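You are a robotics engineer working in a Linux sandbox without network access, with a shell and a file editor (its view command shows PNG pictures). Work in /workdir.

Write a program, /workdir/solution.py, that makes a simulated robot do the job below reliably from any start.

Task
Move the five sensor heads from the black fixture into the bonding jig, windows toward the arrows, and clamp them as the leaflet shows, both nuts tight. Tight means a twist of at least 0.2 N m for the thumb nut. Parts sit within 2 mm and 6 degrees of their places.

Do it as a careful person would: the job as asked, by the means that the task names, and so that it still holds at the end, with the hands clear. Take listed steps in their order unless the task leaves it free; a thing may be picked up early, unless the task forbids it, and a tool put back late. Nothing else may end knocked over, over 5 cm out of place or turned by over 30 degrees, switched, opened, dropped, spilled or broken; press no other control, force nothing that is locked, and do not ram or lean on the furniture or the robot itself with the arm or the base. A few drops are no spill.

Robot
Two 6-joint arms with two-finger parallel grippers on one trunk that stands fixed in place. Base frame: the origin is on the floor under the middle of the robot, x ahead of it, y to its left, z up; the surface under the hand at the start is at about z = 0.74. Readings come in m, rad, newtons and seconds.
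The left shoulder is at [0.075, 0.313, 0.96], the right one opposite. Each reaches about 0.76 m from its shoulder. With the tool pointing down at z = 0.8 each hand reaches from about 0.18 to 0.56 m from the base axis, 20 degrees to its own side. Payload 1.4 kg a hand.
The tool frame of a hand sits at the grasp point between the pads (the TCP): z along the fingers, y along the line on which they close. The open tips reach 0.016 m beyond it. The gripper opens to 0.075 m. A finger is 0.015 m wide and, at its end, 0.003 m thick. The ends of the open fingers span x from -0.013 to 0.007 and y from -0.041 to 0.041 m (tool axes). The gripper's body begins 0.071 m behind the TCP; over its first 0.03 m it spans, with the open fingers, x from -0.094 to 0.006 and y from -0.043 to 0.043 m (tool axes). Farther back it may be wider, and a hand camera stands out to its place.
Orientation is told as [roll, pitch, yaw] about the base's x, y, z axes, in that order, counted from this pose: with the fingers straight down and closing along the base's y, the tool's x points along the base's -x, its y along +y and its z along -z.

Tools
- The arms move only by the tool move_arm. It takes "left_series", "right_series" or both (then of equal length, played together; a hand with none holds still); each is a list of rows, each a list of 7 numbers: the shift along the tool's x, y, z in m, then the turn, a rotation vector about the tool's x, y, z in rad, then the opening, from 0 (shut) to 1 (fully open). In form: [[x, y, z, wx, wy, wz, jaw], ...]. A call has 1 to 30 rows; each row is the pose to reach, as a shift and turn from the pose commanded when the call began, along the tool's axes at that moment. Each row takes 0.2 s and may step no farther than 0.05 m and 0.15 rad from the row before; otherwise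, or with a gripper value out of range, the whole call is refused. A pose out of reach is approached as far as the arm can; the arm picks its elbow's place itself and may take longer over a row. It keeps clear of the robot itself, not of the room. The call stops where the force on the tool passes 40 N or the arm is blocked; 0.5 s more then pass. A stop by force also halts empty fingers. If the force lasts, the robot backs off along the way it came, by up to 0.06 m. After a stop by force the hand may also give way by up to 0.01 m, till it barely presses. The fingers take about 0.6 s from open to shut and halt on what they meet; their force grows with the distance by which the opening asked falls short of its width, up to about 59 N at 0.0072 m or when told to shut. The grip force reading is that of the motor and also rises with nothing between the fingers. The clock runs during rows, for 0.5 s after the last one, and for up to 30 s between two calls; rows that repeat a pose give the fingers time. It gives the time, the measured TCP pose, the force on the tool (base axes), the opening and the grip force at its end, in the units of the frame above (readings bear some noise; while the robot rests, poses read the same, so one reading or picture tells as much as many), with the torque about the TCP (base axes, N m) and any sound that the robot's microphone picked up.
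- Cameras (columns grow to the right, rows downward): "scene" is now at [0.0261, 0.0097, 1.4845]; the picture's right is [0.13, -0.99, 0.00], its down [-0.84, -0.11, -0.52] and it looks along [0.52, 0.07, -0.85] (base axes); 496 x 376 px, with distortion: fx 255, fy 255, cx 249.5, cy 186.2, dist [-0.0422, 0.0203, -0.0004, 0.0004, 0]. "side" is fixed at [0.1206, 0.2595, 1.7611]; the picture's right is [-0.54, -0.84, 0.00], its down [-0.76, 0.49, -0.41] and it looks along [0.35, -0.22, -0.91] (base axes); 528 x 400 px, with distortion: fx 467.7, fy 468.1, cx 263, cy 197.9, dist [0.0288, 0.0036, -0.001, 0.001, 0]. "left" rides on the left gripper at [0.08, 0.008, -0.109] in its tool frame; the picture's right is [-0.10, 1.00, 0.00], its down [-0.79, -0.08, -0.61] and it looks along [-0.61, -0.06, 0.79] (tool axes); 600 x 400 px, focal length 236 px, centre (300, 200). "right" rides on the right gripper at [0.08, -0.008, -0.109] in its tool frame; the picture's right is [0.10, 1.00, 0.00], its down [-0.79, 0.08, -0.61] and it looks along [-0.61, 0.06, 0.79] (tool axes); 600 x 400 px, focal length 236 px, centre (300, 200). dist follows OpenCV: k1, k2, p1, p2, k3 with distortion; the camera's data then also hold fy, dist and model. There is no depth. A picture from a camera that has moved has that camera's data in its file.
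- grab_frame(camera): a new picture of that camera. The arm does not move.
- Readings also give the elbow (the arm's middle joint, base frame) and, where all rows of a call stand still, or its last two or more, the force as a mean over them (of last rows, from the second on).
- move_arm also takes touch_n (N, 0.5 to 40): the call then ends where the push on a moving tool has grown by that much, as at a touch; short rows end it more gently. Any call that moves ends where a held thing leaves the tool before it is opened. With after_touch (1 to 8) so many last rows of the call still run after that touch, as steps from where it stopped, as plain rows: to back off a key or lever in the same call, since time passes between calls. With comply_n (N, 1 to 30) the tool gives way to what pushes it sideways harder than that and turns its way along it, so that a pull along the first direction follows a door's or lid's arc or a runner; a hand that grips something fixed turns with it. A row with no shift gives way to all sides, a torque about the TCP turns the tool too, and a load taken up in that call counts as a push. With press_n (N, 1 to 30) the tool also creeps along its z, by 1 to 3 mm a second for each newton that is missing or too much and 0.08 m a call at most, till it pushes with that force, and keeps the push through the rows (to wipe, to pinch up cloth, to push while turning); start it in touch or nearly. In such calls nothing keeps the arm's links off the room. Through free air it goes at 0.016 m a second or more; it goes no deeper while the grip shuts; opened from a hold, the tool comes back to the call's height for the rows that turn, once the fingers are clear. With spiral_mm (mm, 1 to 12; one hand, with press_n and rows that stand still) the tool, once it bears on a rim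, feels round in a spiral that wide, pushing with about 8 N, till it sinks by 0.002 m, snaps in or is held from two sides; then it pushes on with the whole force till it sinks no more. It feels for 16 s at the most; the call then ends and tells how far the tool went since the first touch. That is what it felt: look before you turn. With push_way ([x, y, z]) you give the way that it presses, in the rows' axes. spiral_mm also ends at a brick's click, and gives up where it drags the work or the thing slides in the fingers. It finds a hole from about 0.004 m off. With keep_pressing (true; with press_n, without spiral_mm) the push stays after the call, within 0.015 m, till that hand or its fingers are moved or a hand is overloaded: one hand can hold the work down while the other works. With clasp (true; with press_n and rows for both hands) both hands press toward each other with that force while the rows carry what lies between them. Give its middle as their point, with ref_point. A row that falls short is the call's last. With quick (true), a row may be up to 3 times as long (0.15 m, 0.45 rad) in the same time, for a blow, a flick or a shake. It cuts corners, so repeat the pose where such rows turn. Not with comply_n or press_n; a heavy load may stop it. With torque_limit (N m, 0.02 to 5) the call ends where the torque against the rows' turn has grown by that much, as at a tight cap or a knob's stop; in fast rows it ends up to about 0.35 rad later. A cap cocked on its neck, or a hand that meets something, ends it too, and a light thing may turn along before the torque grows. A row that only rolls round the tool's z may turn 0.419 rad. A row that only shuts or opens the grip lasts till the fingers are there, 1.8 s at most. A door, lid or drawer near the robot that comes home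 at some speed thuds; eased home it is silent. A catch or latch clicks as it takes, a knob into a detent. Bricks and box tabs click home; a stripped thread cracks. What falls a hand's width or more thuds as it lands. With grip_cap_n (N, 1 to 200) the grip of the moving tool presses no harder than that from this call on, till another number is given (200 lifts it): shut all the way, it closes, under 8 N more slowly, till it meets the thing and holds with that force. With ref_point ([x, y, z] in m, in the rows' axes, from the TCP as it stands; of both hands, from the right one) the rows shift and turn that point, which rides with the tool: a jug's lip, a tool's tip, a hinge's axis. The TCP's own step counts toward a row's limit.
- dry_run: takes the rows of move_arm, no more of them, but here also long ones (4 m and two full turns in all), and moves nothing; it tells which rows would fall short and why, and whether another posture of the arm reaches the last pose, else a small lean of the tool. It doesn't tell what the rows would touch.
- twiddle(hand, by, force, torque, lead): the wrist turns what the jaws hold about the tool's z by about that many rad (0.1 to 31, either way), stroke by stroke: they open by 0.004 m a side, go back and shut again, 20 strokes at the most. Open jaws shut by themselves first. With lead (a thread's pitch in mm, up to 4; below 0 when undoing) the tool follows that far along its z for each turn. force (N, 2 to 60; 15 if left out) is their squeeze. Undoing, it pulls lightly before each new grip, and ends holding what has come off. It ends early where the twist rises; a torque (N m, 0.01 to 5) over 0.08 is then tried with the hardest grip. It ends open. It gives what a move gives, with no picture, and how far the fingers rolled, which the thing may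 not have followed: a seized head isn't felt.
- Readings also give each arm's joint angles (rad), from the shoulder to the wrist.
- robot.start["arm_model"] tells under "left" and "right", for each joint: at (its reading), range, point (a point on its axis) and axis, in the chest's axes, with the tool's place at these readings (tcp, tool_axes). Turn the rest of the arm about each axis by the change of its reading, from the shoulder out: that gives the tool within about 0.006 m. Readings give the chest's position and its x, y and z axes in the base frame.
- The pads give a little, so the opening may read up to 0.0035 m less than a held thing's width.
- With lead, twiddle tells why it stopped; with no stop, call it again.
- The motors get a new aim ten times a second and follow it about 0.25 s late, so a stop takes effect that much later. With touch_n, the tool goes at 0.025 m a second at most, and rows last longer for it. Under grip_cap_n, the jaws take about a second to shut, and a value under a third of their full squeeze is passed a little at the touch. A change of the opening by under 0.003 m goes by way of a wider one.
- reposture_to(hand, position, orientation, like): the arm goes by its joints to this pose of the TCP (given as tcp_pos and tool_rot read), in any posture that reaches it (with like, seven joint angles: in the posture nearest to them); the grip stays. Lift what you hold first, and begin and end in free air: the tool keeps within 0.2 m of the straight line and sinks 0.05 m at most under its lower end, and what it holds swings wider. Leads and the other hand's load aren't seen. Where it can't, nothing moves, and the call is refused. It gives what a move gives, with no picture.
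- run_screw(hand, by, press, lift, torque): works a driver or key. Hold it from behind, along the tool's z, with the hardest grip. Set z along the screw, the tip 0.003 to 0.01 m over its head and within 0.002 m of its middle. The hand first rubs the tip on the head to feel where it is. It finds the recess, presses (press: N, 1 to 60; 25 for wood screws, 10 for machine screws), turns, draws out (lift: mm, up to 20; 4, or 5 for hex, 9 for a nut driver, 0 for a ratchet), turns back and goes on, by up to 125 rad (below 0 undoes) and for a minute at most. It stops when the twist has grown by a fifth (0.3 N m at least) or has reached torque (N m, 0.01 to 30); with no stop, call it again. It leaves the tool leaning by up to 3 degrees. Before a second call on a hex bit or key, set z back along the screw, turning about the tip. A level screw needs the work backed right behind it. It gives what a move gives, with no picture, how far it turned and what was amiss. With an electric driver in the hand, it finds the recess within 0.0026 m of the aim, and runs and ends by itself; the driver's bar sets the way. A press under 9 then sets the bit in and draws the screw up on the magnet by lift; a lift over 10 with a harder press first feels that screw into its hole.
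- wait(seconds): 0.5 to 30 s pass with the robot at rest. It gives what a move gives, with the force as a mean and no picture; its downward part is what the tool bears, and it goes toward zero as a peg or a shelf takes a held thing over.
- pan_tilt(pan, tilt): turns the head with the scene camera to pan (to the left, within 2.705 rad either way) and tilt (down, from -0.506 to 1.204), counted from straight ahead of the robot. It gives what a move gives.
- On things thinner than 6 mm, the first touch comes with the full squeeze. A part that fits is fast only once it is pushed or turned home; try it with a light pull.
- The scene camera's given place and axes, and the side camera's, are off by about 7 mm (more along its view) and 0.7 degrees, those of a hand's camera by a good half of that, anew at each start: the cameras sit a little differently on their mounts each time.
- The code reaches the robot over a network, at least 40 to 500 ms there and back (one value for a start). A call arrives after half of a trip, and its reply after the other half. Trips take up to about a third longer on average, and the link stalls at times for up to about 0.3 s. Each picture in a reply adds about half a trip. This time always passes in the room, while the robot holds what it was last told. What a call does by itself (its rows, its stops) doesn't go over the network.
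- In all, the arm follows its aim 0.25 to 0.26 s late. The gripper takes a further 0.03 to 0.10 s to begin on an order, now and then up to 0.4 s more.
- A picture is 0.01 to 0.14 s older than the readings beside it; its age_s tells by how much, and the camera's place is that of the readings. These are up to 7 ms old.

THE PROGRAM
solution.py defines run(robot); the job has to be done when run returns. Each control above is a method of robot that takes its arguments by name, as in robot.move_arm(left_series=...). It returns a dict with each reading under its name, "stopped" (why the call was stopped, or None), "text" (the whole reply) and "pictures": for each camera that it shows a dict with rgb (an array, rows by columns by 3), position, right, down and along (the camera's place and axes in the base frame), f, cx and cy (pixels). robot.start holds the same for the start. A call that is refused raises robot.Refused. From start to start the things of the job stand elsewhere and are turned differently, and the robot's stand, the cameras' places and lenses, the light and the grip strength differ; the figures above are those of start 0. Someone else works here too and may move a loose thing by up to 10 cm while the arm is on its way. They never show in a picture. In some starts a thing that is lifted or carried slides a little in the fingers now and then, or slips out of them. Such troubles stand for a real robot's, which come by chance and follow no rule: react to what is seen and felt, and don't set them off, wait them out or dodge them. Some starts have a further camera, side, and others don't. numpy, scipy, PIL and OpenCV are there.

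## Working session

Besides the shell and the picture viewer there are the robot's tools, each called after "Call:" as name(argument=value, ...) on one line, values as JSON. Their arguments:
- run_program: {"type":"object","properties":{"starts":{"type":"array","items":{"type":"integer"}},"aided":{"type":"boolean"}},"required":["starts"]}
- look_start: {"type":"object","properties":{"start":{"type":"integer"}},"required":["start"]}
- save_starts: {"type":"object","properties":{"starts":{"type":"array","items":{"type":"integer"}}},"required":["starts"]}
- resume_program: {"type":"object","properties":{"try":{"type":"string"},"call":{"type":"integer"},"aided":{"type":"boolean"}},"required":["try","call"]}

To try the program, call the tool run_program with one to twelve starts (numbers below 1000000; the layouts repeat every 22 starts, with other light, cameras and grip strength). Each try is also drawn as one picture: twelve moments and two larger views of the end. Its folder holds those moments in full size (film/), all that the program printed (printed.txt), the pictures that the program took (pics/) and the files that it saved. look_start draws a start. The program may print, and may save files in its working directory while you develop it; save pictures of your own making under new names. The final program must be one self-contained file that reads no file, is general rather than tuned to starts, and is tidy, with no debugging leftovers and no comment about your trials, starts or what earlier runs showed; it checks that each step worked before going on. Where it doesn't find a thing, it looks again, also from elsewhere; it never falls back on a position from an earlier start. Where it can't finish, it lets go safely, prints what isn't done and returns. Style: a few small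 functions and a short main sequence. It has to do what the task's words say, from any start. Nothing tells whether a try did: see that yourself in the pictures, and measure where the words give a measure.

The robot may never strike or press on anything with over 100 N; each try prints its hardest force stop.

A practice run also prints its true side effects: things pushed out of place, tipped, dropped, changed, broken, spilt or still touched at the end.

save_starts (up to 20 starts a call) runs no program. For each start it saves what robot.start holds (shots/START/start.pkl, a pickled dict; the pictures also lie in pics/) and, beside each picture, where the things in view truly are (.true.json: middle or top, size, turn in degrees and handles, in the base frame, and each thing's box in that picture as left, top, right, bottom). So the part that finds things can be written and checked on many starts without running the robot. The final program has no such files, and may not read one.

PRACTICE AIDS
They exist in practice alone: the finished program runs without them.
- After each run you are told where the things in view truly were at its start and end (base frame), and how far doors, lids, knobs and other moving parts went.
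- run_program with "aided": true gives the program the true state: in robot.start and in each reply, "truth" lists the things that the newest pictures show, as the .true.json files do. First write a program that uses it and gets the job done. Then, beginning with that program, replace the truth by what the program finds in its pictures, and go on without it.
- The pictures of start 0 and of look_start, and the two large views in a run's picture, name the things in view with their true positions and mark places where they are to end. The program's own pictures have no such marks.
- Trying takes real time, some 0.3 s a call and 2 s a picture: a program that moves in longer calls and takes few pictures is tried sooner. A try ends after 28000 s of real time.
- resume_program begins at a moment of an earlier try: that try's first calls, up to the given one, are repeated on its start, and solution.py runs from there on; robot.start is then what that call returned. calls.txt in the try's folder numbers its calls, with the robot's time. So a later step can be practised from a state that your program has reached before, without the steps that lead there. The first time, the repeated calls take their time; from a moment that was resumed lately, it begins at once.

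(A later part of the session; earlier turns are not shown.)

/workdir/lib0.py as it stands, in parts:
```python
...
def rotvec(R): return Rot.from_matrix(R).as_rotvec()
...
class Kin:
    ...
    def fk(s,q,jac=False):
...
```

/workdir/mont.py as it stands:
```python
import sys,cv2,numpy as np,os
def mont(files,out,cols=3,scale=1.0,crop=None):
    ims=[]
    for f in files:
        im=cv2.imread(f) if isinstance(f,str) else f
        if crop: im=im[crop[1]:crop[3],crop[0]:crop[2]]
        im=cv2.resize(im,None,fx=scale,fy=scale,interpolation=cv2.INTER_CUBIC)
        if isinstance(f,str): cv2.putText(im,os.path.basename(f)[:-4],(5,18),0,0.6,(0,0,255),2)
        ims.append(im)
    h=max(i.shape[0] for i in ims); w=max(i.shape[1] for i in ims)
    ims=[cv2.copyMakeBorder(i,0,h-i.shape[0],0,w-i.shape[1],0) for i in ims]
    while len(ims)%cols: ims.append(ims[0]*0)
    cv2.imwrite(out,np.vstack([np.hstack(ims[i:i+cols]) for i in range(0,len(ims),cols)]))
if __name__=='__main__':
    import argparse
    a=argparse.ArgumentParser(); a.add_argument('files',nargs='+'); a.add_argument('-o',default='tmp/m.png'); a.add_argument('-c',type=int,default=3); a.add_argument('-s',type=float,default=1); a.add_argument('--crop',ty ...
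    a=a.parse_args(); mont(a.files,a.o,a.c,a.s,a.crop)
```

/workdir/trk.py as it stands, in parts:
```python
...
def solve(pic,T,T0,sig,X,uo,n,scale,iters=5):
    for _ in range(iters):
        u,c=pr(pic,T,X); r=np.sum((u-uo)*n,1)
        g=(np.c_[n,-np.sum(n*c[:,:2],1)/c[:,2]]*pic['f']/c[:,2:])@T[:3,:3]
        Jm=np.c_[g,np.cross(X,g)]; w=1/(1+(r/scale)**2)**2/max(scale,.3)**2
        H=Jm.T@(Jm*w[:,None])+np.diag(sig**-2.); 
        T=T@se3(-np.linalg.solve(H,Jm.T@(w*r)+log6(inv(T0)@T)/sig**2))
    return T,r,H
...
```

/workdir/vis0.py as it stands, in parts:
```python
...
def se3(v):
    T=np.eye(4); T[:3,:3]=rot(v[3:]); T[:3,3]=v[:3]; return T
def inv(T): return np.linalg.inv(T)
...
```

View /workdir/tmp/m.png

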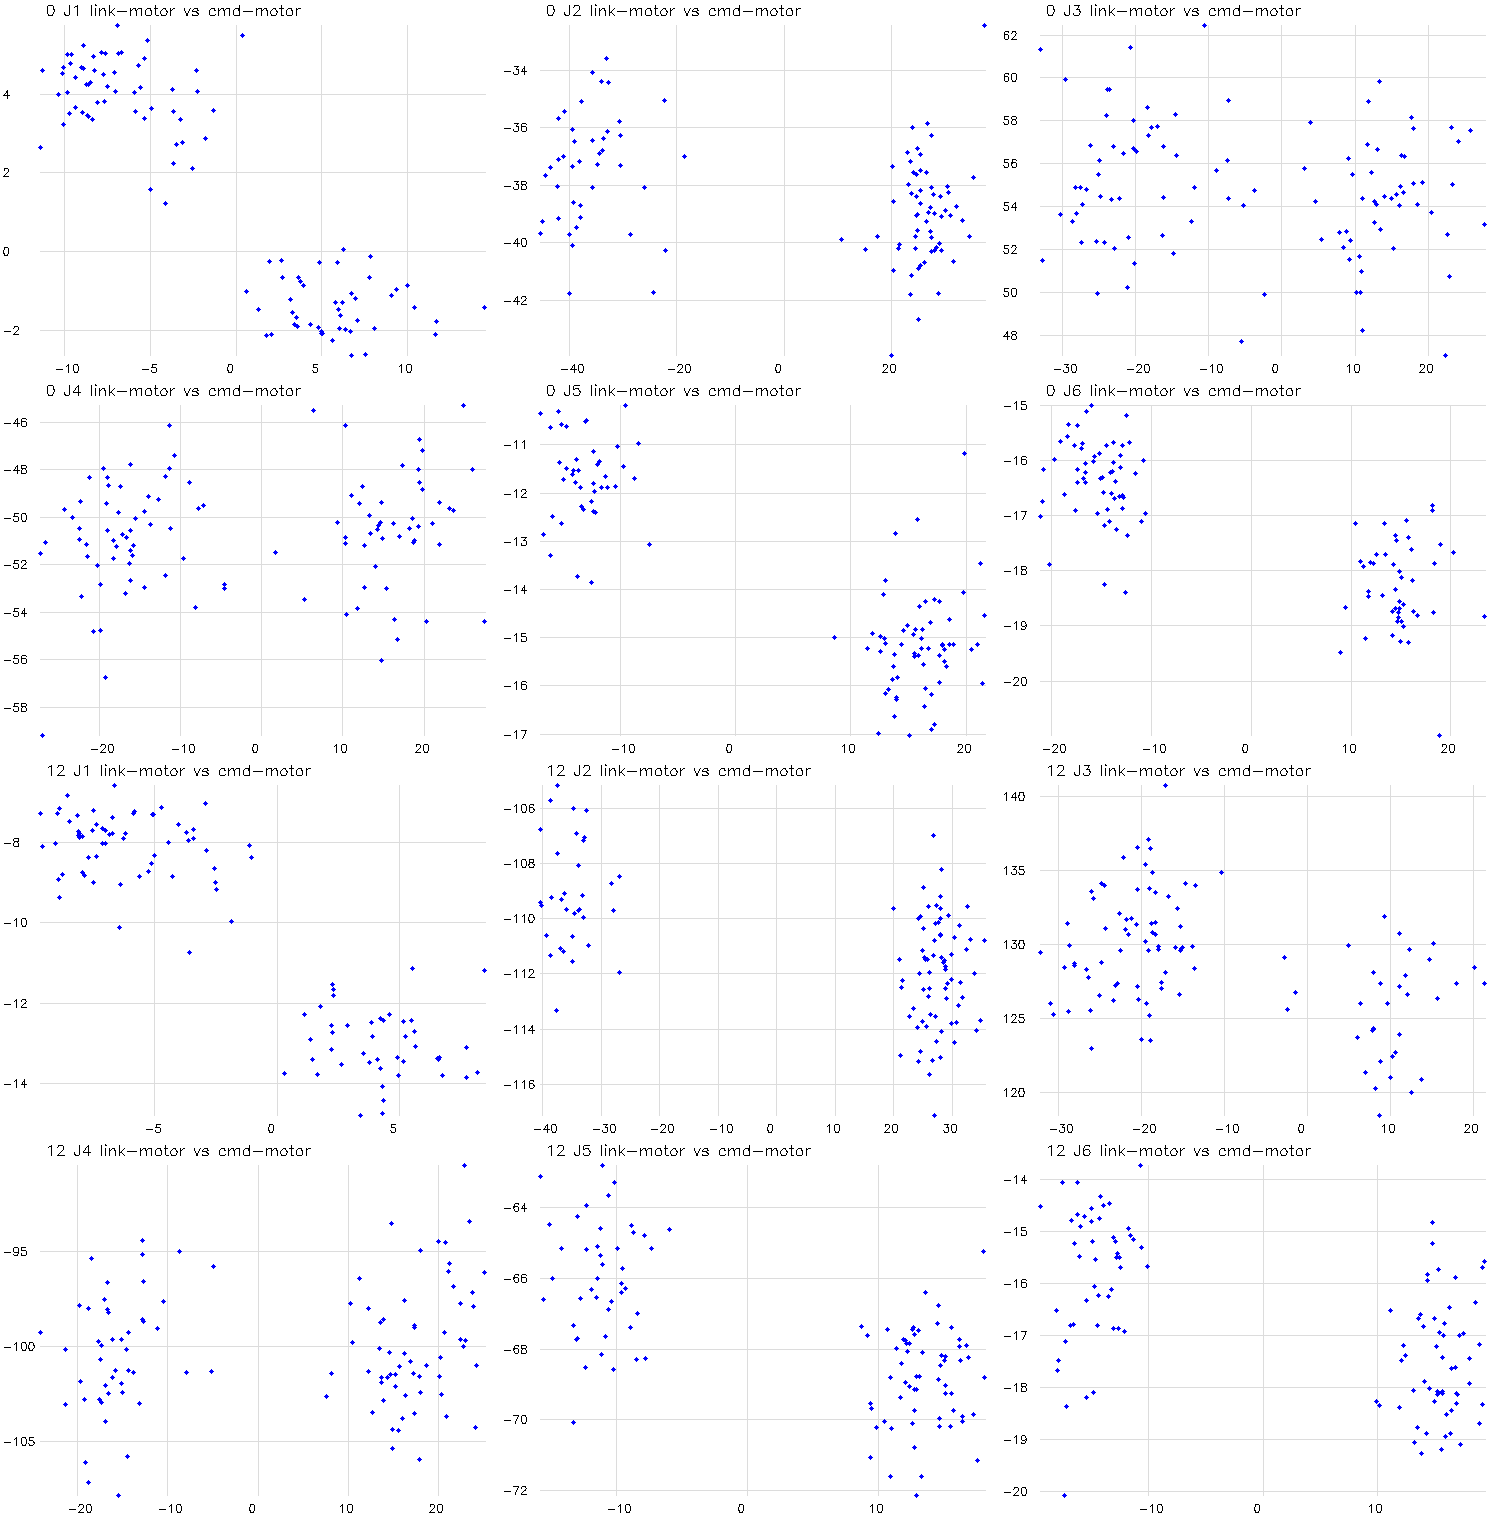

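```bash
cd /workdir; cat > an.py <<'EOF'
from trk import *
MOUNT={'left':se3(np.array([.08,.008,-.1103,-.497,-.548,1.601])),'right':se3(np.array([.08,-.008,-.1096,-.534,-.484,1.4148]))}
for run in ['0','12']:
  O=pickle.load(open(f'tmp/obs{run}.pkl','rb'))
  for side in ['left','right']:
    K=Kin(side); C=MOUNT[side]
    G=[l for l in O if l['side']==side and l['tag']=='jig']
    E=np.array([(l['T']@inv(C))[:3,3]-K.fk(l['q'])[0] for l in G]); G=[l for l,e in zip(G,E) if np.abs(e-np.median(E,0)).max()<.02]
    print(run,side,len(G))
    for l in G:
        l['s']=np.clip((l['qc']-l['q']+[0,.006,.003,0,0,0])/np.array([5,28,17,17,12,12])*1e3,-1,1)
        l['q2']=l['q']-l['s']*np.array([2.8,1,1,0,1.7,1.2])*1e-3
        p,R,Jm=K.fk(l['q2'],True); g=np.array([0,0,-1.]); pc=R@np.array([-.03,0,-.12]); l['g']=Jm[:3].T@g+Jm[3:].T@np.cross(pc,g)
        Tt=l['T']@inv(C); l['e']=np.r_[Tt[:3,3]-p,rotvec(Tt[:3,:3]@R.T)]; l['J']=Jm; l['p']=p; l['R']=R
    if side=='left' and run=='12':
        for l in sorted(G,key=lambda l:l['q'][5]): print(l['q'].round(2),(l['e']*1000).round(1))
    sk=lambda v:np.array([[0,-v[2],v[1]],[v[2],0,-v[0]],[-v[1],v[0],0]])
    Z=np.zeros((3,3));I=np.eye(3)
    F=dict(joint=lambda l:l['J'],tool=lambda l:np.block([[l['R'],Z],[Z,l['R']]]),base=lambda l:np.block([[I,-sk(l['p']-[.5,0,.8])],[Z,I]]),
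      flex=lambda l:l['J']*l['g'],gain=lambda l:l['J']*(l['q']-G[0]['q']))
    w=np.array([1e3]*3+[172]*3)
    for use in [['tool'],['base'],['tool','base'],['joint','tool'],['joint','tool','base'],['joint','tool','base','flex'],['joint','tool','base','gain']]:
        A=np.vstack([np.hstack([F[u](l) for u in use])*w[:,None] for l in G]); b=np.concatenate([l['e']*w for l in G])
        x=np.linalg.solve(A.T@A+np.eye(A.shape[1])*25,A.T@b); r=(A@x-b).reshape(-1,6)/[1,1,1,3,3,3]
        print('  ',use,r.std(0).round(2),(x*1000).round(0).astype(int).tolist() if len(use)==3 else '')
EOF
time python3 an.py
```

```text
0 left 24
   ['tool'] [1.92 0.72 1.32 0.89 0.7  0.12] 
   ['base'] [2.96 1.48 2.28 0.31 0.54 0.13] 
   ['tool', 'base'] [1.1  0.68 1.88 0.23 0.58 0.11] 
   ['joint', 'tool'] [0.86 1.19 1.54 0.35 0.47 0.09] 
   ['joint', 'tool', 'base'] [0.92 0.76 0.64 0.19 0.53 0.11] [-5, 16, -2, -35, -19, -12, -1, -5, 3, 16, -5, 13, -6, 1, 4, 4, -16, 6]
   ['joint', 'tool', 'base', 'flex'] [0.95 0.69 0.64 0.19 0.5  0.1 ] 
   ['joint', 'tool', 'base', 'gain'] [1.   0.64 0.65 0.2  0.46 0.09] 
0 right 20
   ['tool'] [4.3  1.84 1.68 0.63 2.04 0.3 ] 
   ['base'] [4.35 6.16 3.67 0.55 0.48 0.4 ] 
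   ['tool', 'base'] [0.8  2.13 3.   0.3  0.58 0.33] 
   ['joint', 'tool'] [1.19 2.31 1.23 0.19 0.27 0.11] 
   ['joint', 'tool', 'base'] [0.73 1.29 0.62 0.16 0.27 0.12] [9, 31, -2, 50, 42, -3, -4, -1, 13, 8, -4, -3, 14, 3, 18, 10, -24, 12]
   ['joint', 'tool', 'base', 'flex'] [0.67 1.19 0.59 0.15 0.22 0.12] 
   ['joint', 'tool', 'base', 'gain'] [0.63 1.15 0.55 0.15 0.21 0.1 ] 
12 left 23
[ 0.44  1.02  0.77  1.18  1.04 -1.29] [  -1.1   -6.1   12.9 -102.7  -70.3  -11.9]
[ 0.55  1.18  0.54  1.41  1.57 -0.99] [  -4.4  -10.1    0.2 -106.8  -38.5   -5.7]
[ 0.46  0.8   1.25  0.79  1.13 -0.93] [  0.6  -7.2  15.5 -94.8 -69.5 -16.8]
[ 0.46  0.7   1.43  0.62  1.18 -0.76] [ -1.1  -7.9  16.7 -87.  -81.  -20.1]
[ 0.41  0.7   1.46  0.6   1.18 -0.76] [ -0.9  -6.8  15.5 -81.7 -84.4 -19.7]
[ 0.33  0.56  1.7   0.56  1.31 -0.59] [   1.2   -9.2   13.2  -80.2 -100.9  -22.1]
[ 0.54  0.85  1.27  0.66  1.36 -0.45] [ -0.4  -9.6  12.6 -85.6 -71.6 -21. ]
[ 0.43  0.71  1.41  0.72  1.42 -0.43] [  0.4  -9.1  10.9 -82.1 -80.2 -20.4]
[ 0.46  0.48  1.81  0.39  1.36 -0.36] [ -3.   -7.8  13.  -75.1 -76.1 -26.5]
[ 0.59  0.96  1.    0.92  1.47 -0.32] [  0.1 -10.2   9.1 -91.7 -61.6 -17. ]
[ 0.47  1.07  0.71  1.21  1.55 -0.24] [ -1.1  -7.7   4.6 -90.3 -69.9 -14. ]
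[ 0.5   0.68  1.48  0.59  1.48 -0.21] [  0.3  -8.6  12.4 -80.5 -76.2 -23.1]
[ 0.44  1.04  0.69  1.24  1.56 -0.02] [ -0.6  -6.6   4.7 -90.9 -77.  -17.7]
[0.56 0.97 0.88 1.02 1.57 0.02] [ -0.4  -8.9   8.  -88.1 -63.4 -20.1]
[0.5  0.91 1.08 0.93 1.57 0.02] [  1.2  -8.3   7.2 -87.1 -66.8 -19.6]
[0.52 1.07 0.7  1.13 1.59 0.05] [ -0.6  -7.    6.3 -87.  -62.9 -18.8]
[0.6  1.2  0.52 1.19 1.65 0.36] [  2.2  -9.4  13.5 -99.2 -75.9 -17.8]
[0.51 0.96 0.9  1.11 1.67 0.54] [  1.8  -6.4   6.5 -85.6 -56.7 -15.5]
[0.59 0.71 1.3  0.84 1.79 0.67] [ -0.3  -8.2   9.7 -82.8 -47.3 -22.9]
[0.49 0.98 0.99 1.03 1.73 0.73] [  0.7  -6.3   6.8 -83.2 -54.7 -15.7]
[0.64 0.93 0.88 1.09 1.79 0.81] [ -0.4  -8.4   7.8 -84.4 -39.2 -16.5]
[0.53 0.98 0.83 1.18 1.74 0.9 ] [ -1.1  -6.3   6.7 -84.3 -51.1 -16. ]
[0.65 0.92 1.08 0.96 1.94 1.07] [ -1.2  -8.9   7.2 -81.9 -30.9 -10.8]
   ['tool'] [3.97 1.66 3.49 1.88 2.53 0.28] 
   ['base'] [1.74 1.35 5.39 0.42 0.93 0.25] 
   ['tool', 'base'] [1.42 1.46 5.06 0.4  0.67 0.3 ] 
   ['joint', 'tool'] [2.4  1.95 3.76 0.62 0.4  0.1 ] 
   ['joint', 'tool', 'base'] [0.9  0.72 1.49 0.2  0.42 0.1 ] [-18, -9, -14, -78, -61, -23, -4, -1, -3, 0, -9, 23, -22, 6, -5, 8, 8, 22]
   ['joint', 'tool', 'base', 'flex'] [0.9  0.73 1.45 0.19 0.42 0.1 ] 
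   ['joint', 'tool', 'base', 'gain'] [0.93 0.69 1.47 0.2  0.39 0.07] 
12 right 21
   ['tool'] [0.75 0.99 0.75 0.59 0.33 0.1 ] 
   ['base'] [0.58 0.7  0.86 0.16 0.38 0.15] 
   ['tool', 'base'] [0.56 0.55 0.85 0.18 0.32 0.13] 
   ['joint', 'tool'] [0.69 0.68 1.   0.22 0.33 0.13] 
   ['joint', 'tool', 'base'] [0.48 0.63 0.6  0.18 0.32 0.12] [3, 11, 1, -14, 5, -4, 0, 0, 0, 2, 2, -4, -2, 0, 7, -1, -15, 3]
   ['joint', 'tool', 'base', 'flex'] [0.44 0.55 0.57 0.19 0.3  0.12] 
   ['joint', 'tool', 'base', 'gain'] [0.47 0.48 0.57 0.18 0.27 0.13] 
real	0m0.796s
user	0m0.874s
sys	0m0.075s
```

```bash
cd /workdir; cat > an.py <<'EOF'
from vis0 import *
for run in ['0','12']:
  log=pickle.load(open(f'runs/007_start{run}/log.pkl','rb'))
  for side in ['left','right']:
    G=[l for l in log if l['tag']=='step' and l['side']==side]
    q=np.array([l['q'] for l in G])*1000;qc=np.array([l['qc'] for l in G])*1000
    a=qc[1:]-q[:-1]; mv=q[1:]-q[:-1]; dc=qc[1:]-qc[:-1]; s=np.sign(a); Rs=[]
    print(run,side,q.mean(0).round(0))
    for j in range(6):
        A0=np.c_[a[:,j],s[:,j],s[:,j]*0+1]; x0=np.linalg.lstsq(A0,mv[:,j])[0]
        A=np.c_[A0,dc]; x=np.linalg.lstsq(A,mv[:,j])[0]; r=mv[:,j]-A@x; Rs.append(r)
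        print('  J',j+1,(mv[:,j]-A0@x0).std().round(2),r.std().round(2),x.round(2))
    print(np.corrcoef(Rs).round(2)[1:4])
EOF
time python3 an.py
```

```text
0 left [ 522.  882. 1144.  734. 1767.  465.]
  J 1 2.49 2.26 [ 0.59 -2.83  0.3   0.11  0.    0.    0.02 -0.02 -0.  ]
  J 2 5.12 5.0 [  0.75 -22.53   3.43  -0.01   0.03   0.01   0.01  -0.01   0.03]
  J 3 6.88 6.36 [ 0.33 -3.54  1.22  0.02  0.01  0.11 -0.02 -0.01 -0.05]
  J 4 5.29 5.28 [  0.84 -12.3    0.13   0.    -0.    -0.    -0.02   0.    -0.  ]
  J 5 2.06 1.99 [ 0.69 -7.86 -1.5   0.   -0.01  0.01  0.    0.   -0.01]
  J 6 2.29 2.25 [ 0.7  -8.44  0.31 -0.01 -0.   -0.01 -0.    0.01 -0.01]
[[-0.05  1.   -0.65  0.5   0.07 -0.  ]
 [ 0.07 -0.65  1.   -0.6  -0.14  0.01]
 [-0.02  0.5  -0.6   1.    0.02  0.04]]
0 right [ 471.  684. 1456.  905. 1599.  465.]
  J 1 2.69 2.38 [ 0.6  -2.94 -0.33  0.21  0.    0.   -0.02  0.01  0.01]
  J 2 4.65 4.37 [  0.78 -22.7    3.45   0.02   0.05   0.02  -0.02   0.     0.01]
  J 3 6.28 5.9 [ 0.62 -7.58  3.76 -0.05  0.03  0.04  0.04  0.   -0.02]
  J 4 3.93 3.59 [  0.8  -10.13  -0.85   0.06  -0.02   0.02  -0.02   0.     0.04]
  J 5 1.9 1.8 [ 0.66 -7.98 -0.5  -0.   -0.01 -0.01 -0.    0.02  0.01]
  J 6 2.72 2.7 [ 0.76 -8.34  0.53  0.01  0.    0.01 -0.01  0.01 -0.  ]
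[[ 0.09  1.   -0.57  0.37 -0.05  0.2 ]
 [-0.06 -0.57  1.   -0.57 -0.19 -0.18]
 [-0.03  0.37 -0.57  1.    0.12  0.14]]
12 left [ 518.  887. 1136.  741. 1771.  464.]
  J 1 2.02 1.74 [ 0.67 -3.59  0.6   0.18  0.   -0.   -0.01 -0.    0.  ]
  J 2 3.24 3.05 [  0.69 -20.66   2.12  -0.01   0.03  -0.02  -0.    -0.01   0.02]
  J 3 4.59 4.29 [ 0.54 -6.67  3.72 -0.   -0.02  0.08  0.03  0.02  0.01]
  J 4 3.77 3.4 [  0.79 -10.72  -1.06  -0.01   0.01  -0.04  -0.05  -0.02   0.  ]
  J 5 2.08 2.01 [ 0.75 -7.   -1.41  0.01  0.   -0.   -0.02  0.01  0.01]
  J 6 1.69 1.63 [ 0.73 -9.19 -0.36  0.01 -0.01 -0.01 -0.    0.01 -0.01]
[[-0.08  1.   -0.53  0.47 -0.08 -0.1 ]
 [-0.02 -0.53  1.   -0.62 -0.07  0.03]
 [-0.05  0.47 -0.62  1.    0.05  0.01]]
12 right [ 466.  683. 1446.  900. 1602.  463.]
  J 1 2.1 1.84 [ 0.49 -2.43 -0.79  0.13 -0.    0.01 -0.   -0.   -0.  ]
  J 2 2.92 2.79 [  0.98 -25.97   3.17   0.01  -0.01  -0.    -0.01   0.03   0.  ]
  J 3 4.13 3.82 [  0.68 -10.24   2.74   0.03   0.02   0.05  -0.01  -0.03  -0.03]
  J 4 3.6 3.34 [ 0.81 -7.4   0.19 -0.03 -0.02  0.01 -0.01  0.04  0.02]
  J 5 1.93 1.89 [ 0.79 -8.   -0.04  0.    0.01  0.   -0.01  0.02 -0.  ]
  J 6 2.01 1.92 [ 0.95 -9.62  0.41  0.02 -0.    0.01  0.01 -0.01 -0.03]
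[[-0.08  1.   -0.63  0.65 -0.03 -0.18]
 [ 0.04 -0.63  1.   -0.69  0.15  0.15]
 [ 0.01  0.65 -0.69  1.   -0.14 -0.15]]
real	0m0.896s
user	0m0.672s
sys	0m0.303s
```

```bash
cd /workdir && ls && cat lib0.py && cat vis0.py
```

```text
an.py
cal1.py
cal2.py
cal3.py
lib0.py
mont.py
p1.py
p2.py
p3.py
pics
runs
shots
solution.py
stack.py
start0
tmp
trk.py
vis0.py
import time, os, pickle, sys
import numpy as np
from scipy.spatial.transform import Rotation as Rot
np.set_printoptions(precision=4,suppress=True,linewidth=200)
R0=np.diag([-1.,1,-1])
def ori(rpy): return Rot.from_euler('xyz',rpy).as_matrix()@R0
def rpy(R): return Rot.from_matrix(R@R0).as_euler('xyz')
def rotvec(R): return Rot.from_matrix(R).as_rotvec()
def rot(w): return Rot.from_rotvec(w).as_matrix()
def aim(yaw=0,lean=0,roll=0): return rot([0,0,yaw])@rot([0,-lean,0])@rot([roll,0,0])@R0
J=[0,1,3,4,5,6]
LOUD=False
class Kin:
    def __init__(s,side):
        g=1 if side=='left' else -1
        s.P=np.array([[.06,.3*g,.96],[.08,.3*g,.96],[.08,.3*g,1.224],[.02,.3*g,1.469],[.02,.3*g,1.543],[.02,.3*g,1.543]])
        s.A=np.array([[0,0,-g],[0,1,0],[0,1,0],[0,1,0],[-g,0,0],[0,1,0]],float)
        s.t=np.array([.064,.13365*g,1.543]); s.T=np.array([[1,0,0],[0,0,g],[0,-g,0]],float).T
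        s.lo=np.array([-2.583,-1.536,.035,-1.536,.035,-2.059]); s.hi=np.array([3.019,2.059,3.054,1.536,3.107,2.059])
    def fk(s,q,jac=False):
        R=np.eye(3);t=np.zeros(3);P=[];A=[]
        for p,a,x in zip(s.P,s.A,q):
            P.append(R@p+t);A.append(R@a)
            r=rot(a*x); t=t+R@(p-r@p); R=R@r
        p=R@s.t+t
        if jac:
            P,A=np.array(P),np.array(A)
            return p,R@s.T,np.vstack([np.cross(A,p-P).T,A.T])
        return p,R@s.T
    def ik(s,p,R,q):
        q=np.array(q,float)
        for _ in range(60):
            pp,RR,Jm=s.fk(q,True)
            e=np.r_[p-pp,rotvec(R@RR.T)]
            if np.abs(e).max()<1e-7: return q
            d=np.linalg.solve(Jm.T@Jm+1e-6*np.eye(6),Jm.T@e)
            q=np.clip(q+d*min(1,.3/np.abs(d).max()),s.lo,s.hi)
        return None
class Arm:
    def __init__(s,robot,side,log):
        s.robot,s.side,s.log=robot,side,log
        s.k=Kin(side); s.jaw=1.
        s.take(robot.start); s.p,s.R=s.mp,s.mR; s.qc=s.q
    def take(s,r):
        s.r=r
        s.mp=np.array(r[s.side+'_tcp_pos']); s.mR=ori(r[s.side+'_tool_rot']); s.qr=np.array(r[s.side+'_joint angles'])[J]
        s.q=s.k.ik(s.mp,s.mR,s.qr)
        p,R,Jm=s.k.fk(s.qr,True); w=np.array([1/.15e-3]*3+[1/.7e-3]*3)
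        s.q=s.qr+np.linalg.lstsq(np.vstack([Jm*w[:,None],np.eye(6)/.7e-3]),np.r_[w*np.r_[s.mp-p,rotvec(s.mR@R.T)],np.zeros(6)])[0]
    def note(s,tag):
        s.log.append(dict(tag=tag,side=s.side,qc=s.qc,q=s.q,qr=s.qr,p=s.p,R=s.R,r=s.r))
        if LOUD: print(tag,s.side,'cmd',s.p,'err mm',((s.mp-s.p)*1000).round(1),'dq',((s.q-s.qc)*1000).round(1),'F',s.r[s.side+'_force'],s.r['stopped'],s.r['time'])
    def repost(s,p,R):
        s.take(s.robot.reposture_to(hand=s.side,position=list(map(float,p)),orientation=list(map(float,rpy(R)))))
        s.p,s.R=np.array(p,float),R; s.qc=s.k.ik(s.p,s.R,s.q); s.note('repost')
    def rows(s,poses,tag='go',**kw):
        rows=[[*map(float,s.R.T@(p-s.p)),*map(float,rotvec(s.R.T@R)),s.jaw] for p,R in poses]
        qc=s.k.ik(*poses[-1],s.qc)
        if qc is None: print('unreachable',poses[-1][0]); return
        s.take(s.robot.move_arm(**{s.side+'_series':rows},**kw))
        s.p,s.R=poses[-1]; s.qc=qc; s.note(tag); return s.r
    def go(s,p,R=None,jaw=None,step=0.04,hold=0,tag='go',**kw):
        p=np.array(p,float); R=s.R if R is None else R
        if jaw is not None: s.jaw=jaw
        w=rotvec(s.R.T@R)
        n=max(1,int(np.ceil(max(np.linalg.norm(p-s.p)/step,np.linalg.norm(w)/0.14))))
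        poses=[(s.p+(p-s.p)*k/n,s.R@rot(w*k/n)) for k in range(1,n+1)]
        return s.rows(poses+[poses[-1]]*hold,tag,**kw)
    def goq(s,q,**kw): return s.go(*s.k.fk(q),**kw)
    def shot(s,tag='shot',camera=None):
        r=s.robot.grab_frame(camera=camera or s.side)
        s.log.append(dict(tag=tag,side=s.side,qc=s.qc,q=s.q,qr=s.qr,p=s.p,R=s.R,r=s.r,pic=r['pictures'][camera or s.side],truth=r.get('truth')))
import sys; sys.path.insert(0,'/workdir')
from lib0 import *
import cv2
from mont import mont
def camT(pic):
    R=np.array([pic['right'],pic['down'],pic['along']]).T
    u,_,v=np.linalg.svd(R); T=np.eye(4); T[:3,:3]=u@v; T[:3,3]=pic['position']; return T
def proj(pic,T,X):
    c=(np.asarray(X)-T[:3,3])@T[:3,:3]
    x,y=c[...,0]/c[...,2],c[...,1]/c[...,2]
    if 'dist' in pic:
        k1,k2,p1,p2,k3=pic['dist']; r=x*x+y*y; g=1+r*(k1+r*(k2+r*k3))
        x,y=x*g+2*p1*x*y+p2*(r+2*x*x),y*g+p1*(r+2*y*y)+2*p2*x*y
    return np.stack([pic['cx']+pic['f']*x,pic['cy']+pic.get('fy',pic['f'])*y],-1)
def rect(pic,T,x0,x1,y0,y1,z,res,interp=cv2.INTER_CUBIC):
    # picture: up = +x, left = +y
    X,Y=np.meshgrid(np.arange(x1,x0,-res),np.arange(y1,y0,-res),indexing='ij')
    uv=proj(pic,T,np.stack([X,Y,X*0+z],-1)).astype(np.float32)
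    return cv2.remap(pic['rgb'][...,::-1].copy(),uv[...,0],uv[...,1],interp)

from scipy.optimize import least_squares
def se3(v):
    T=np.eye(4); T[:3,:3]=rot(v[3:]); T[:3,3]=v[:3]; return T
def inv(T): return np.linalg.inv(T)
def app(T,X): return np.asarray(X)@T[:3,:3].T+T[:3,3]
def prep(pic):
    rgb=pic['rgb'].astype(np.float32); f=np.log(rgb+12)
    pic['blue']=f[...,2]-f[...,0]; pic['lum']=rgb@np.float32([.3,.59,.11]); pic['f3']=rgb
    return pic
def poly(P,step,closed=True,trim=0.0):
    P=np.array(P,float); X=[];D=[]
    for a,b in zip(P,np.roll(P,-1,0) if closed else P[1:]):
        L=np.linalg.norm(b-a); n=step if isinstance(step,int) else max(1,int(L/step))
        t=trim/L+(1-2*trim/L)*(np.arange(n)+.5)/n
        X.append(a+t[:,None]*(b-a)); D.append(np.tile((b-a)/L,(n,1)))
    return np.vstack(X),np.vstack(D)
def rectp(x0,x1,y0,y1,z): return [[x0,y0,z],[x1,y0,z],[x1,y1,z],[x0,y1,z]]
def normals(pic,T,X,D):
    u=proj(pic,T,X); t=proj(pic,T,X+1e-4*D)-u; t/=np.linalg.norm(t,axis=1)[:,None]
    return u,np.stack([-t[:,1],t[:,0]],1),t   # outward for a counter-clockwise outline seen from above
def profiles(img,u,n,t,r,w=1):
    s=np.arange(-r-1,r+1.01,.5); acc=0
    for k in range(-w,w+1):
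        g=(u[:,None]+s[None,:,None]*n[:,None]+k*t[:,None]).astype(np.float32)
        acc=acc+cv2.remap(img,g[...,0],g[...,1],cv2.INTER_CUBIC,borderMode=cv2.BORDER_REPLICATE)
    return s,acc/(2*w+1)
def find_edges(img,u,n,t,r,sign=0,w=1):
    s,P=profiles(img,u,n,t,r,w)
    G=P[:,2:]-P[:,:-2]; s=s[1:-1]
    G=np.linalg.norm(G,axis=2) if G.ndim==3 else (np.abs(G) if np.all(sign==0) else G*np.reshape(sign,(-1,1)))
    pk=(G[:,1:-1]>=G[:,:-2])&(G[:,1:-1]>G[:,2:])
    sc=G[:,1:-1]*pk*np.exp(-.5*(s[1:-1]/r)**2)
    i=sc.argmax(1)+1; k=np.arange(len(u)); a,b,c=G[k,i-1],G[k,i],G[k,i+1]
    off=s[i]+.25*(a-c)/np.minimum(a-2*b+c,-1e-6)
    return off,np.where(sc.max(1)>0,b,0)
def inside(pic,u,m=4):
    h,w=pic['rgb'].shape[:2]
    return (u[:,0]>m)&(u[:,0]<w-m)&(u[:,1]>m)&(u[:,1]<h-m)
def at(img,u):
    return img[np.clip(u[:,1].round().astype(int),0,img.shape[0]-1),np.clip(u[:,0].round().astype(int),0,img.shape[1]-1)]
def arrows(pic):
    b=pic['blue']; bg=cv2.morphologyEx(b,cv2.MORPH_OPEN,np.ones((31,31),np.uint8))
    m=((b-bg>0.3)&(pic['lum']>50)).astype(np.uint8)
    n,lab,st,c=cv2.connectedComponentsWithStats(m); out=[]
    for i in range(1,n):
        if not 4<=st[i,4]<900: continue
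        M=(lab==i).astype(np.uint8); ring=(cv2.dilate(M,np.ones((9,9)))-cv2.dilate(M,np.ones((5,5))))>0
        if np.percentile(b[ring],90)<0.18 and np.percentile(b[ring],10)>-0.25 and np.percentile(pic['lum'][ring],10)>90: out.append(c[i])
    return np.array(out)
def ray(pic,T,u):
    u=np.atleast_2d(u); return np.c_[(u[:,0]-pic['cx'])/pic['f'],(u[:,1]-pic['cy'])/pic['f'],np.ones(len(u))]@T[:3,:3].T
def onplane(pic,T,u,z):
    d=ray(pic,T,u); return T[:3,3]+d*((z-T[2,3])/d[:,2])[:,None]
def draw(pic,T,Xs,s=2):
    im=cv2.resize(pic['rgb'][...,::-1].copy(),None,fx=s,fy=s,interpolation=cv2.INTER_CUBIC)
    for p in (proj(pic,T,Xs)+.5)*s-.5:
        if np.abs(p).max()<5000: cv2.circle(im,(int(p[0]*16),int(p[1]*16)),12,(0,0,255),-1,cv2.LINE_AA,4)
    return im
def pose(p,R):
    T=np.eye(4);T[:3,:3]=R;T[:3,3]=p;return T
def log6(T): return np.r_[T[:3,3],rotvec(T[:3,:3])]
def plot(series,out,size=(500,380),cols=3):
    ims=[]
    for title,sets in series:
        im=np.full((size[1],size[0],3),255,np.uint8)
        X=np.concatenate([s[0] for s in sets]);Y=np.concatenate([s[1] for s in sets])
        x0,x1,y0,y1=X.min(),X.max()+1e-9,Y.min(),Y.max()+1e-9
        f=lambda x,y:(int(40+(x-x0)/(x1-x0)*(size[0]-55)),int(size[1]-25-(y-y0)/(y1-y0)*(size[1]-50)))
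        def ticks(a,b):
            st=10**np.floor(np.log10((b-a)/3)); st*=1 if (b-a)/st<8 else (2 if (b-a)/st<16 else 5)
            return np.arange(np.ceil(a/st)*st,b,st)
        for x in ticks(x0,x1): cv2.line(im,f(x,y0),f(x,y1),(220,)*3); cv2.putText(im,'%g'%round(x,6),(f(x,y0)[0]-10,size[1]-8),0,.38,0)
        for y in ticks(y0,y1): cv2.line(im,f(x0,y),f(x1,y),(220,)*3); cv2.putText(im,'%g'%round(y,6),(2,f(x0,y)[1]+4),0,.38,0)
        for s,c in zip(sets,[(255,0,0),(0,0,255),(0,150,0),(0,150,200),(200,0,200),(0,0,0)]):
            for x,y in zip(*s): cv2.circle(im,f(x,y),2,c,-1)
        cv2.putText(im,title,(45,15),0,.5,0); ims.append(im)
    mont(ims,out,cols)
```

```bash
cd /workdir && cat trk.py && cat p3.py && cat cal3.py && cat mont.py
```

```text
from vis0 import *
def ring(c,r,n):
    a=2*np.pi*(np.arange(n)+.5)/n; e=np.c_[np.cos(a),np.sin(a),0*a]
    return np.array(c)+r*e,np.c_[-e[:,1],e[:,0],0*a]
def jig_edges():
    parts=[(poly(rectp(-.0474,.0474,-.13415,.13415,0),.006,trim=.004),1,0)]
    for k in range(-2,3):
        y=k*.036
        parts.append((poly([[-.0315,y,0],[-.0213,y-.00558,0],[-.0213,y+.00558,0]],3,trim=.002),-1,1))
    parts.append((poly(rectp(-.01785,.01785,-.0918,.0918,.00375),.008,trim=.002),0,-1))
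    X=np.vstack([p[0][0] for p in parts]);D=np.vstack([p[0][1] for p in parts])
    b=np.concatenate([np.full(len(p[0][0]),p[1]) for p in parts]);l=np.concatenate([np.full(len(p[0][0]),p[2]) for p in parts])
    return X,D,b,l
JX,JD,JB,JL=jig_edges()
def pr(pic,T,X):
    c=app(T,X); return np.c_[pic['cx']+pic['f']*c[:,0]/c[:,2],pic['cy']+pic['f']*c[:,1]/c[:,2]],c
def solve(pic,T,T0,sig,X,uo,n,scale,iters=5):
    for _ in range(iters):
        u,c=pr(pic,T,X); r=np.sum((u-uo)*n,1)
        g=(np.c_[n,-np.sum(n*c[:,:2],1)/c[:,2]]*pic['f']/c[:,2:])@T[:3,:3]
        Jm=np.c_[g,np.cross(X,g)]; w=1/(1+(r/scale)**2)**2/max(scale,.3)**2
        H=Jm.T@(Jm*w[:,None])+np.diag(sig**-2.); 
        T=T@se3(-np.linalg.solve(H,Jm.T@(w*r)+log6(inv(T0)@T)/sig**2))
    return T,r,H
def track(pic,T,radii=(10,6,3,2,1.5)):
    T0=T; dark=cv2.erode(pic['lum'],np.ones((7,7)))
    for r in radii:
        u,c=pr(pic,T,JX); k=(c[:,2]>.03)&inside(pic,u); k&=at(dark,u)>55
        X,D,u=JX[k],JD[k],u[k]
        t=pr(pic,T,X+1e-4*D)[0]-u; t/=np.linalg.norm(t,axis=1)[:,None]; n=np.c_[-t[:,1],t[:,0]]
        if r>=3: off,g=find_edges(pic['blue'],u,n,t,r,JB[k]); ok=(g>.04)
        else:
            off,g=find_edges(pic['f3'],u,n,t,r,0); o2,g2=find_edges(pic['lum'],u,n,t,r,JL[k]); m=JL[k]!=0
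            off[m],g[m]=o2[m],g2[m]; ok=g>8
        T,res,H=solve(pic,T,T0,np.array([.02]*3+[.1]*3),X[ok],(u+off[:,None]*n)[ok],n[ok],r/3)
    return T,(np.abs(res)<.6).sum(),k.sum(),H
def acquire(pic,T):
    A=arrows(pic)
    if len(A)<2: return None
    Tc=inv(T); W=onplane(pic,Tc,A,0); k=(np.abs(W[:,0]+.025)<.045)&(np.abs(W[:,1])<.14)
    A=A[k][np.argsort(W[k,1])]; best=None
    if not 2<=len(A)<=5: return None
    for s in range(6-len(A)):
        AX=np.array([[-.0247,(k-2+s)*.036,0] for k in range(len(A))])
        v=least_squares(lambda v:np.r_[(proj(pic,Tc@se3(v),AX)-A).ravel()/.5,v/[.01,.01,.01,.05,.05,.05]],np.zeros(6)).x
        o=track(pic,inv(Tc@se3(v)),(16,10,6,3,2,1.5))
        if best is None or o[1]>best[1]: best=o
    return best
def run(robot):
    log=[]
    L,Rr=Arm(robot,'left',log),Arm(robot,'right',log)
    Rr.go([0.3,-0.4,0.97],aim(),jaw=0.2)
    L.go([0.3,0.3,0.95],aim(),jaw=0.2)
    rng=np.random.default_rng(1)
    d=np.array([9,33,19,19,17,17])*1e-3; b=np.array([0,6,3,0,0,0])*1e-3
    for A,g,p,R,pics in [(L,1,[0.53,0.05,0.83],aim(0,0.45),True),(Rr,-1,[0.42,-0.1,0.83],aim(0,0.1),False)]:
        A.go([0.4,0.15*g,0.9],aim()); A.go(p,R,hold=3); q0=A.q.copy()
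        for i in range(110):
            s=np.where(rng.uniform(-1,1,6)*0.015+q0-A.q>0,1,-1)
            qc=A.q-b+s*(d+rng.uniform(-0.004,0.012,6))
            A.goq(qc,tag='step',hold=1)
            if pics: A.shot('stepshot')
        A.go([0.4,0.15*g,0.9],aim()); A.go([0.3,0.4*g,0.95],aim())
    for A,g in [(L,1),(Rr,-1)]:
        A.go([0.4,0.15*g,0.9],aim())
        n=0
        while n<25:
            yaw=-g*rng.uniform(-0.6,1.9); lean=rng.uniform(-0.1,0.6)
            R=aim(yaw,lean); z=rng.uniform(0.83,0.87)
            c=np.array([0.5,rng.uniform(-0.1,0.1),0]); 
            dd=R@np.array([-0.3,0,0.95]); cam=R@np.array([.08,0,-.109]); t=(z+cam[2]-0.75)/-dd[2]
            p=c-cam-dd*t; p[2]=z
            q=A.k.ik(p,R,A.qc)
            if q is None or q[2]<0.45 or abs(q[5])>1.95 or abs(q[3])>1.45 or p[0]>0.6: continue
            A.go(p,R,hold=5); A.shot('jig'); n+=1
        A.go([0.4,0.15*g,0.9],aim()); A.go([0.3,0.4*g,0.95],aim())
    pickle.dump(log,open('log.pkl','wb'))
from vis0 import *
good=pickle.load(open('tmp/good.pkl','rb'))
W=se3(np.array([.5007,0,.752,0,0,0]))
def pose(p,R):
    T=np.eye(4);T[:3,:3]=R;T[:3,3]=p;return T
def log6(T): return np.r_[T[:3,3],rotvec(T[:3,:3])]
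for side in ['left','right']:
    G=[l for l in good if l['side']==side]; K=Kin(side)
    M=[inv(pose(l['r'][side+'_tcp_pos'],ori(l['r'][side+'_tool_rot'])))@camT(l['pic']) for l in G]
    m=np.array([log6(x) for x in M]); print(side,len(G),'mount',m.mean(0).round(5).tolist(),m.std(0)*1000)
    C=se3(m.mean(0))
    for l in G:
        Tt=W@l['T']@inv(C); Tr=camT(l['pic'])@inv(C); l['Tt']=Tt; l['Tr']=Tr
        l['qq']=K.ik(Tr[:3,3],Tr[:3,:3],l['q'])
    E=np.array([np.r_[(l['Tt'][:3,3]-l['Tr'][:3,3])*1000,np.degrees(rotvec(l['Tt'][:3,:3]@l['Tr'][:3,:3].T))] for l in G])
    print('raw',E.mean(0).round(1),E.std(0).round(1))
    def grav(q):
        p,R,Jm=K.fk(q,True); g=np.array([0,0,-1.]); 
        pc=R@np.array([-.03,0,-.1]); return Jm[:3].T@g+Jm[3:].T@np.cross(pc,g)
    for name,use in [('mount',[0,1,0,0,0]),('joints+mount',[1,1,0,0,0]),('+backlash',[1,1,1,0,0]),('+flex',[1,1,0,1,0]),('+both',[1,1,1,1,0]),('+both+gain',[1,1,1,1,1])]:
        def res(x,raw=False):
            a=x.reshape(5,6)*np.array(use)[:,None]; out=[]
            for l in G:
                s=np.clip((l['qc']-l['qq'])/np.array([9,33,19,19,17,17])*1e3,-1,1)
                T=pose(*K.fk(l['qq']+a[0]+a[2]*s+a[3]*grav(l['qq'])+a[4]*(l['qq']-G[0]['qq'])))@se3(a[1])
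                out.append(np.r_[(l['Tt'][:3,3]-T[:3,3])*1000,np.degrees(rotvec(l['Tt'][:3,:3]@T[:3,:3].T))*3])
            return np.array(out) if raw else np.r_[np.ravel(out),x/np.r_[[.05]*6,[.005]*3,[.01]*3,[.01]*6,[.2]*6,[.05]*6]*.5]
        o=least_squares(res,np.zeros(30),x_scale=.01); print(name,(res(o.x,1).std(0)/[1,1,1,3,3,3]).round(2)); 
        if name in('joints+mount','+both+gain','+both'): print((o.x.reshape(5,6)*1000).round(1)[np.array(use)>0])
import sys,cv2,numpy as np,os
def mont(files,out,cols=3,scale=1.0,crop=None):
    ims=[]
    for f in files:
        im=cv2.imread(f) if isinstance(f,str) else f
        if crop: im=im[crop[1]:crop[3],crop[0]:crop[2]]
        im=cv2.resize(im,None,fx=scale,fy=scale,interpolation=cv2.INTER_CUBIC)
        if isinstance(f,str): cv2.putText(im,os.path.basename(f)[:-4],(5,18),0,0.6,(0,0,255),2)
        ims.append(im)
    h=max(i.shape[0] for i in ims); w=max(i.shape[1] for i in ims)
    ims=[cv2.copyMakeBorder(i,0,h-i.shape[0],0,w-i.shape[1],0) for i in ims]
    while len(ims)%cols: ims.append(ims[0]*0)
    cv2.imwrite(out,np.vstack([np.hstack(ims[i:i+cols]) for i in range(0,len(ims),cols)]))
if __name__=='__main__':
    import argparse
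    a=argparse.ArgumentParser(); a.add_argument('files',nargs='+'); a.add_argument('-o',default='tmp/m.png'); a.add_argument('-c',type=int,default=3); a.add_argument('-s',type=float,default=1); a.add_argument('--crop',type=int,nargs=4)
    a=a.parse_args(); mont(a.files,a.o,a.c,a.s,a.crop)
```

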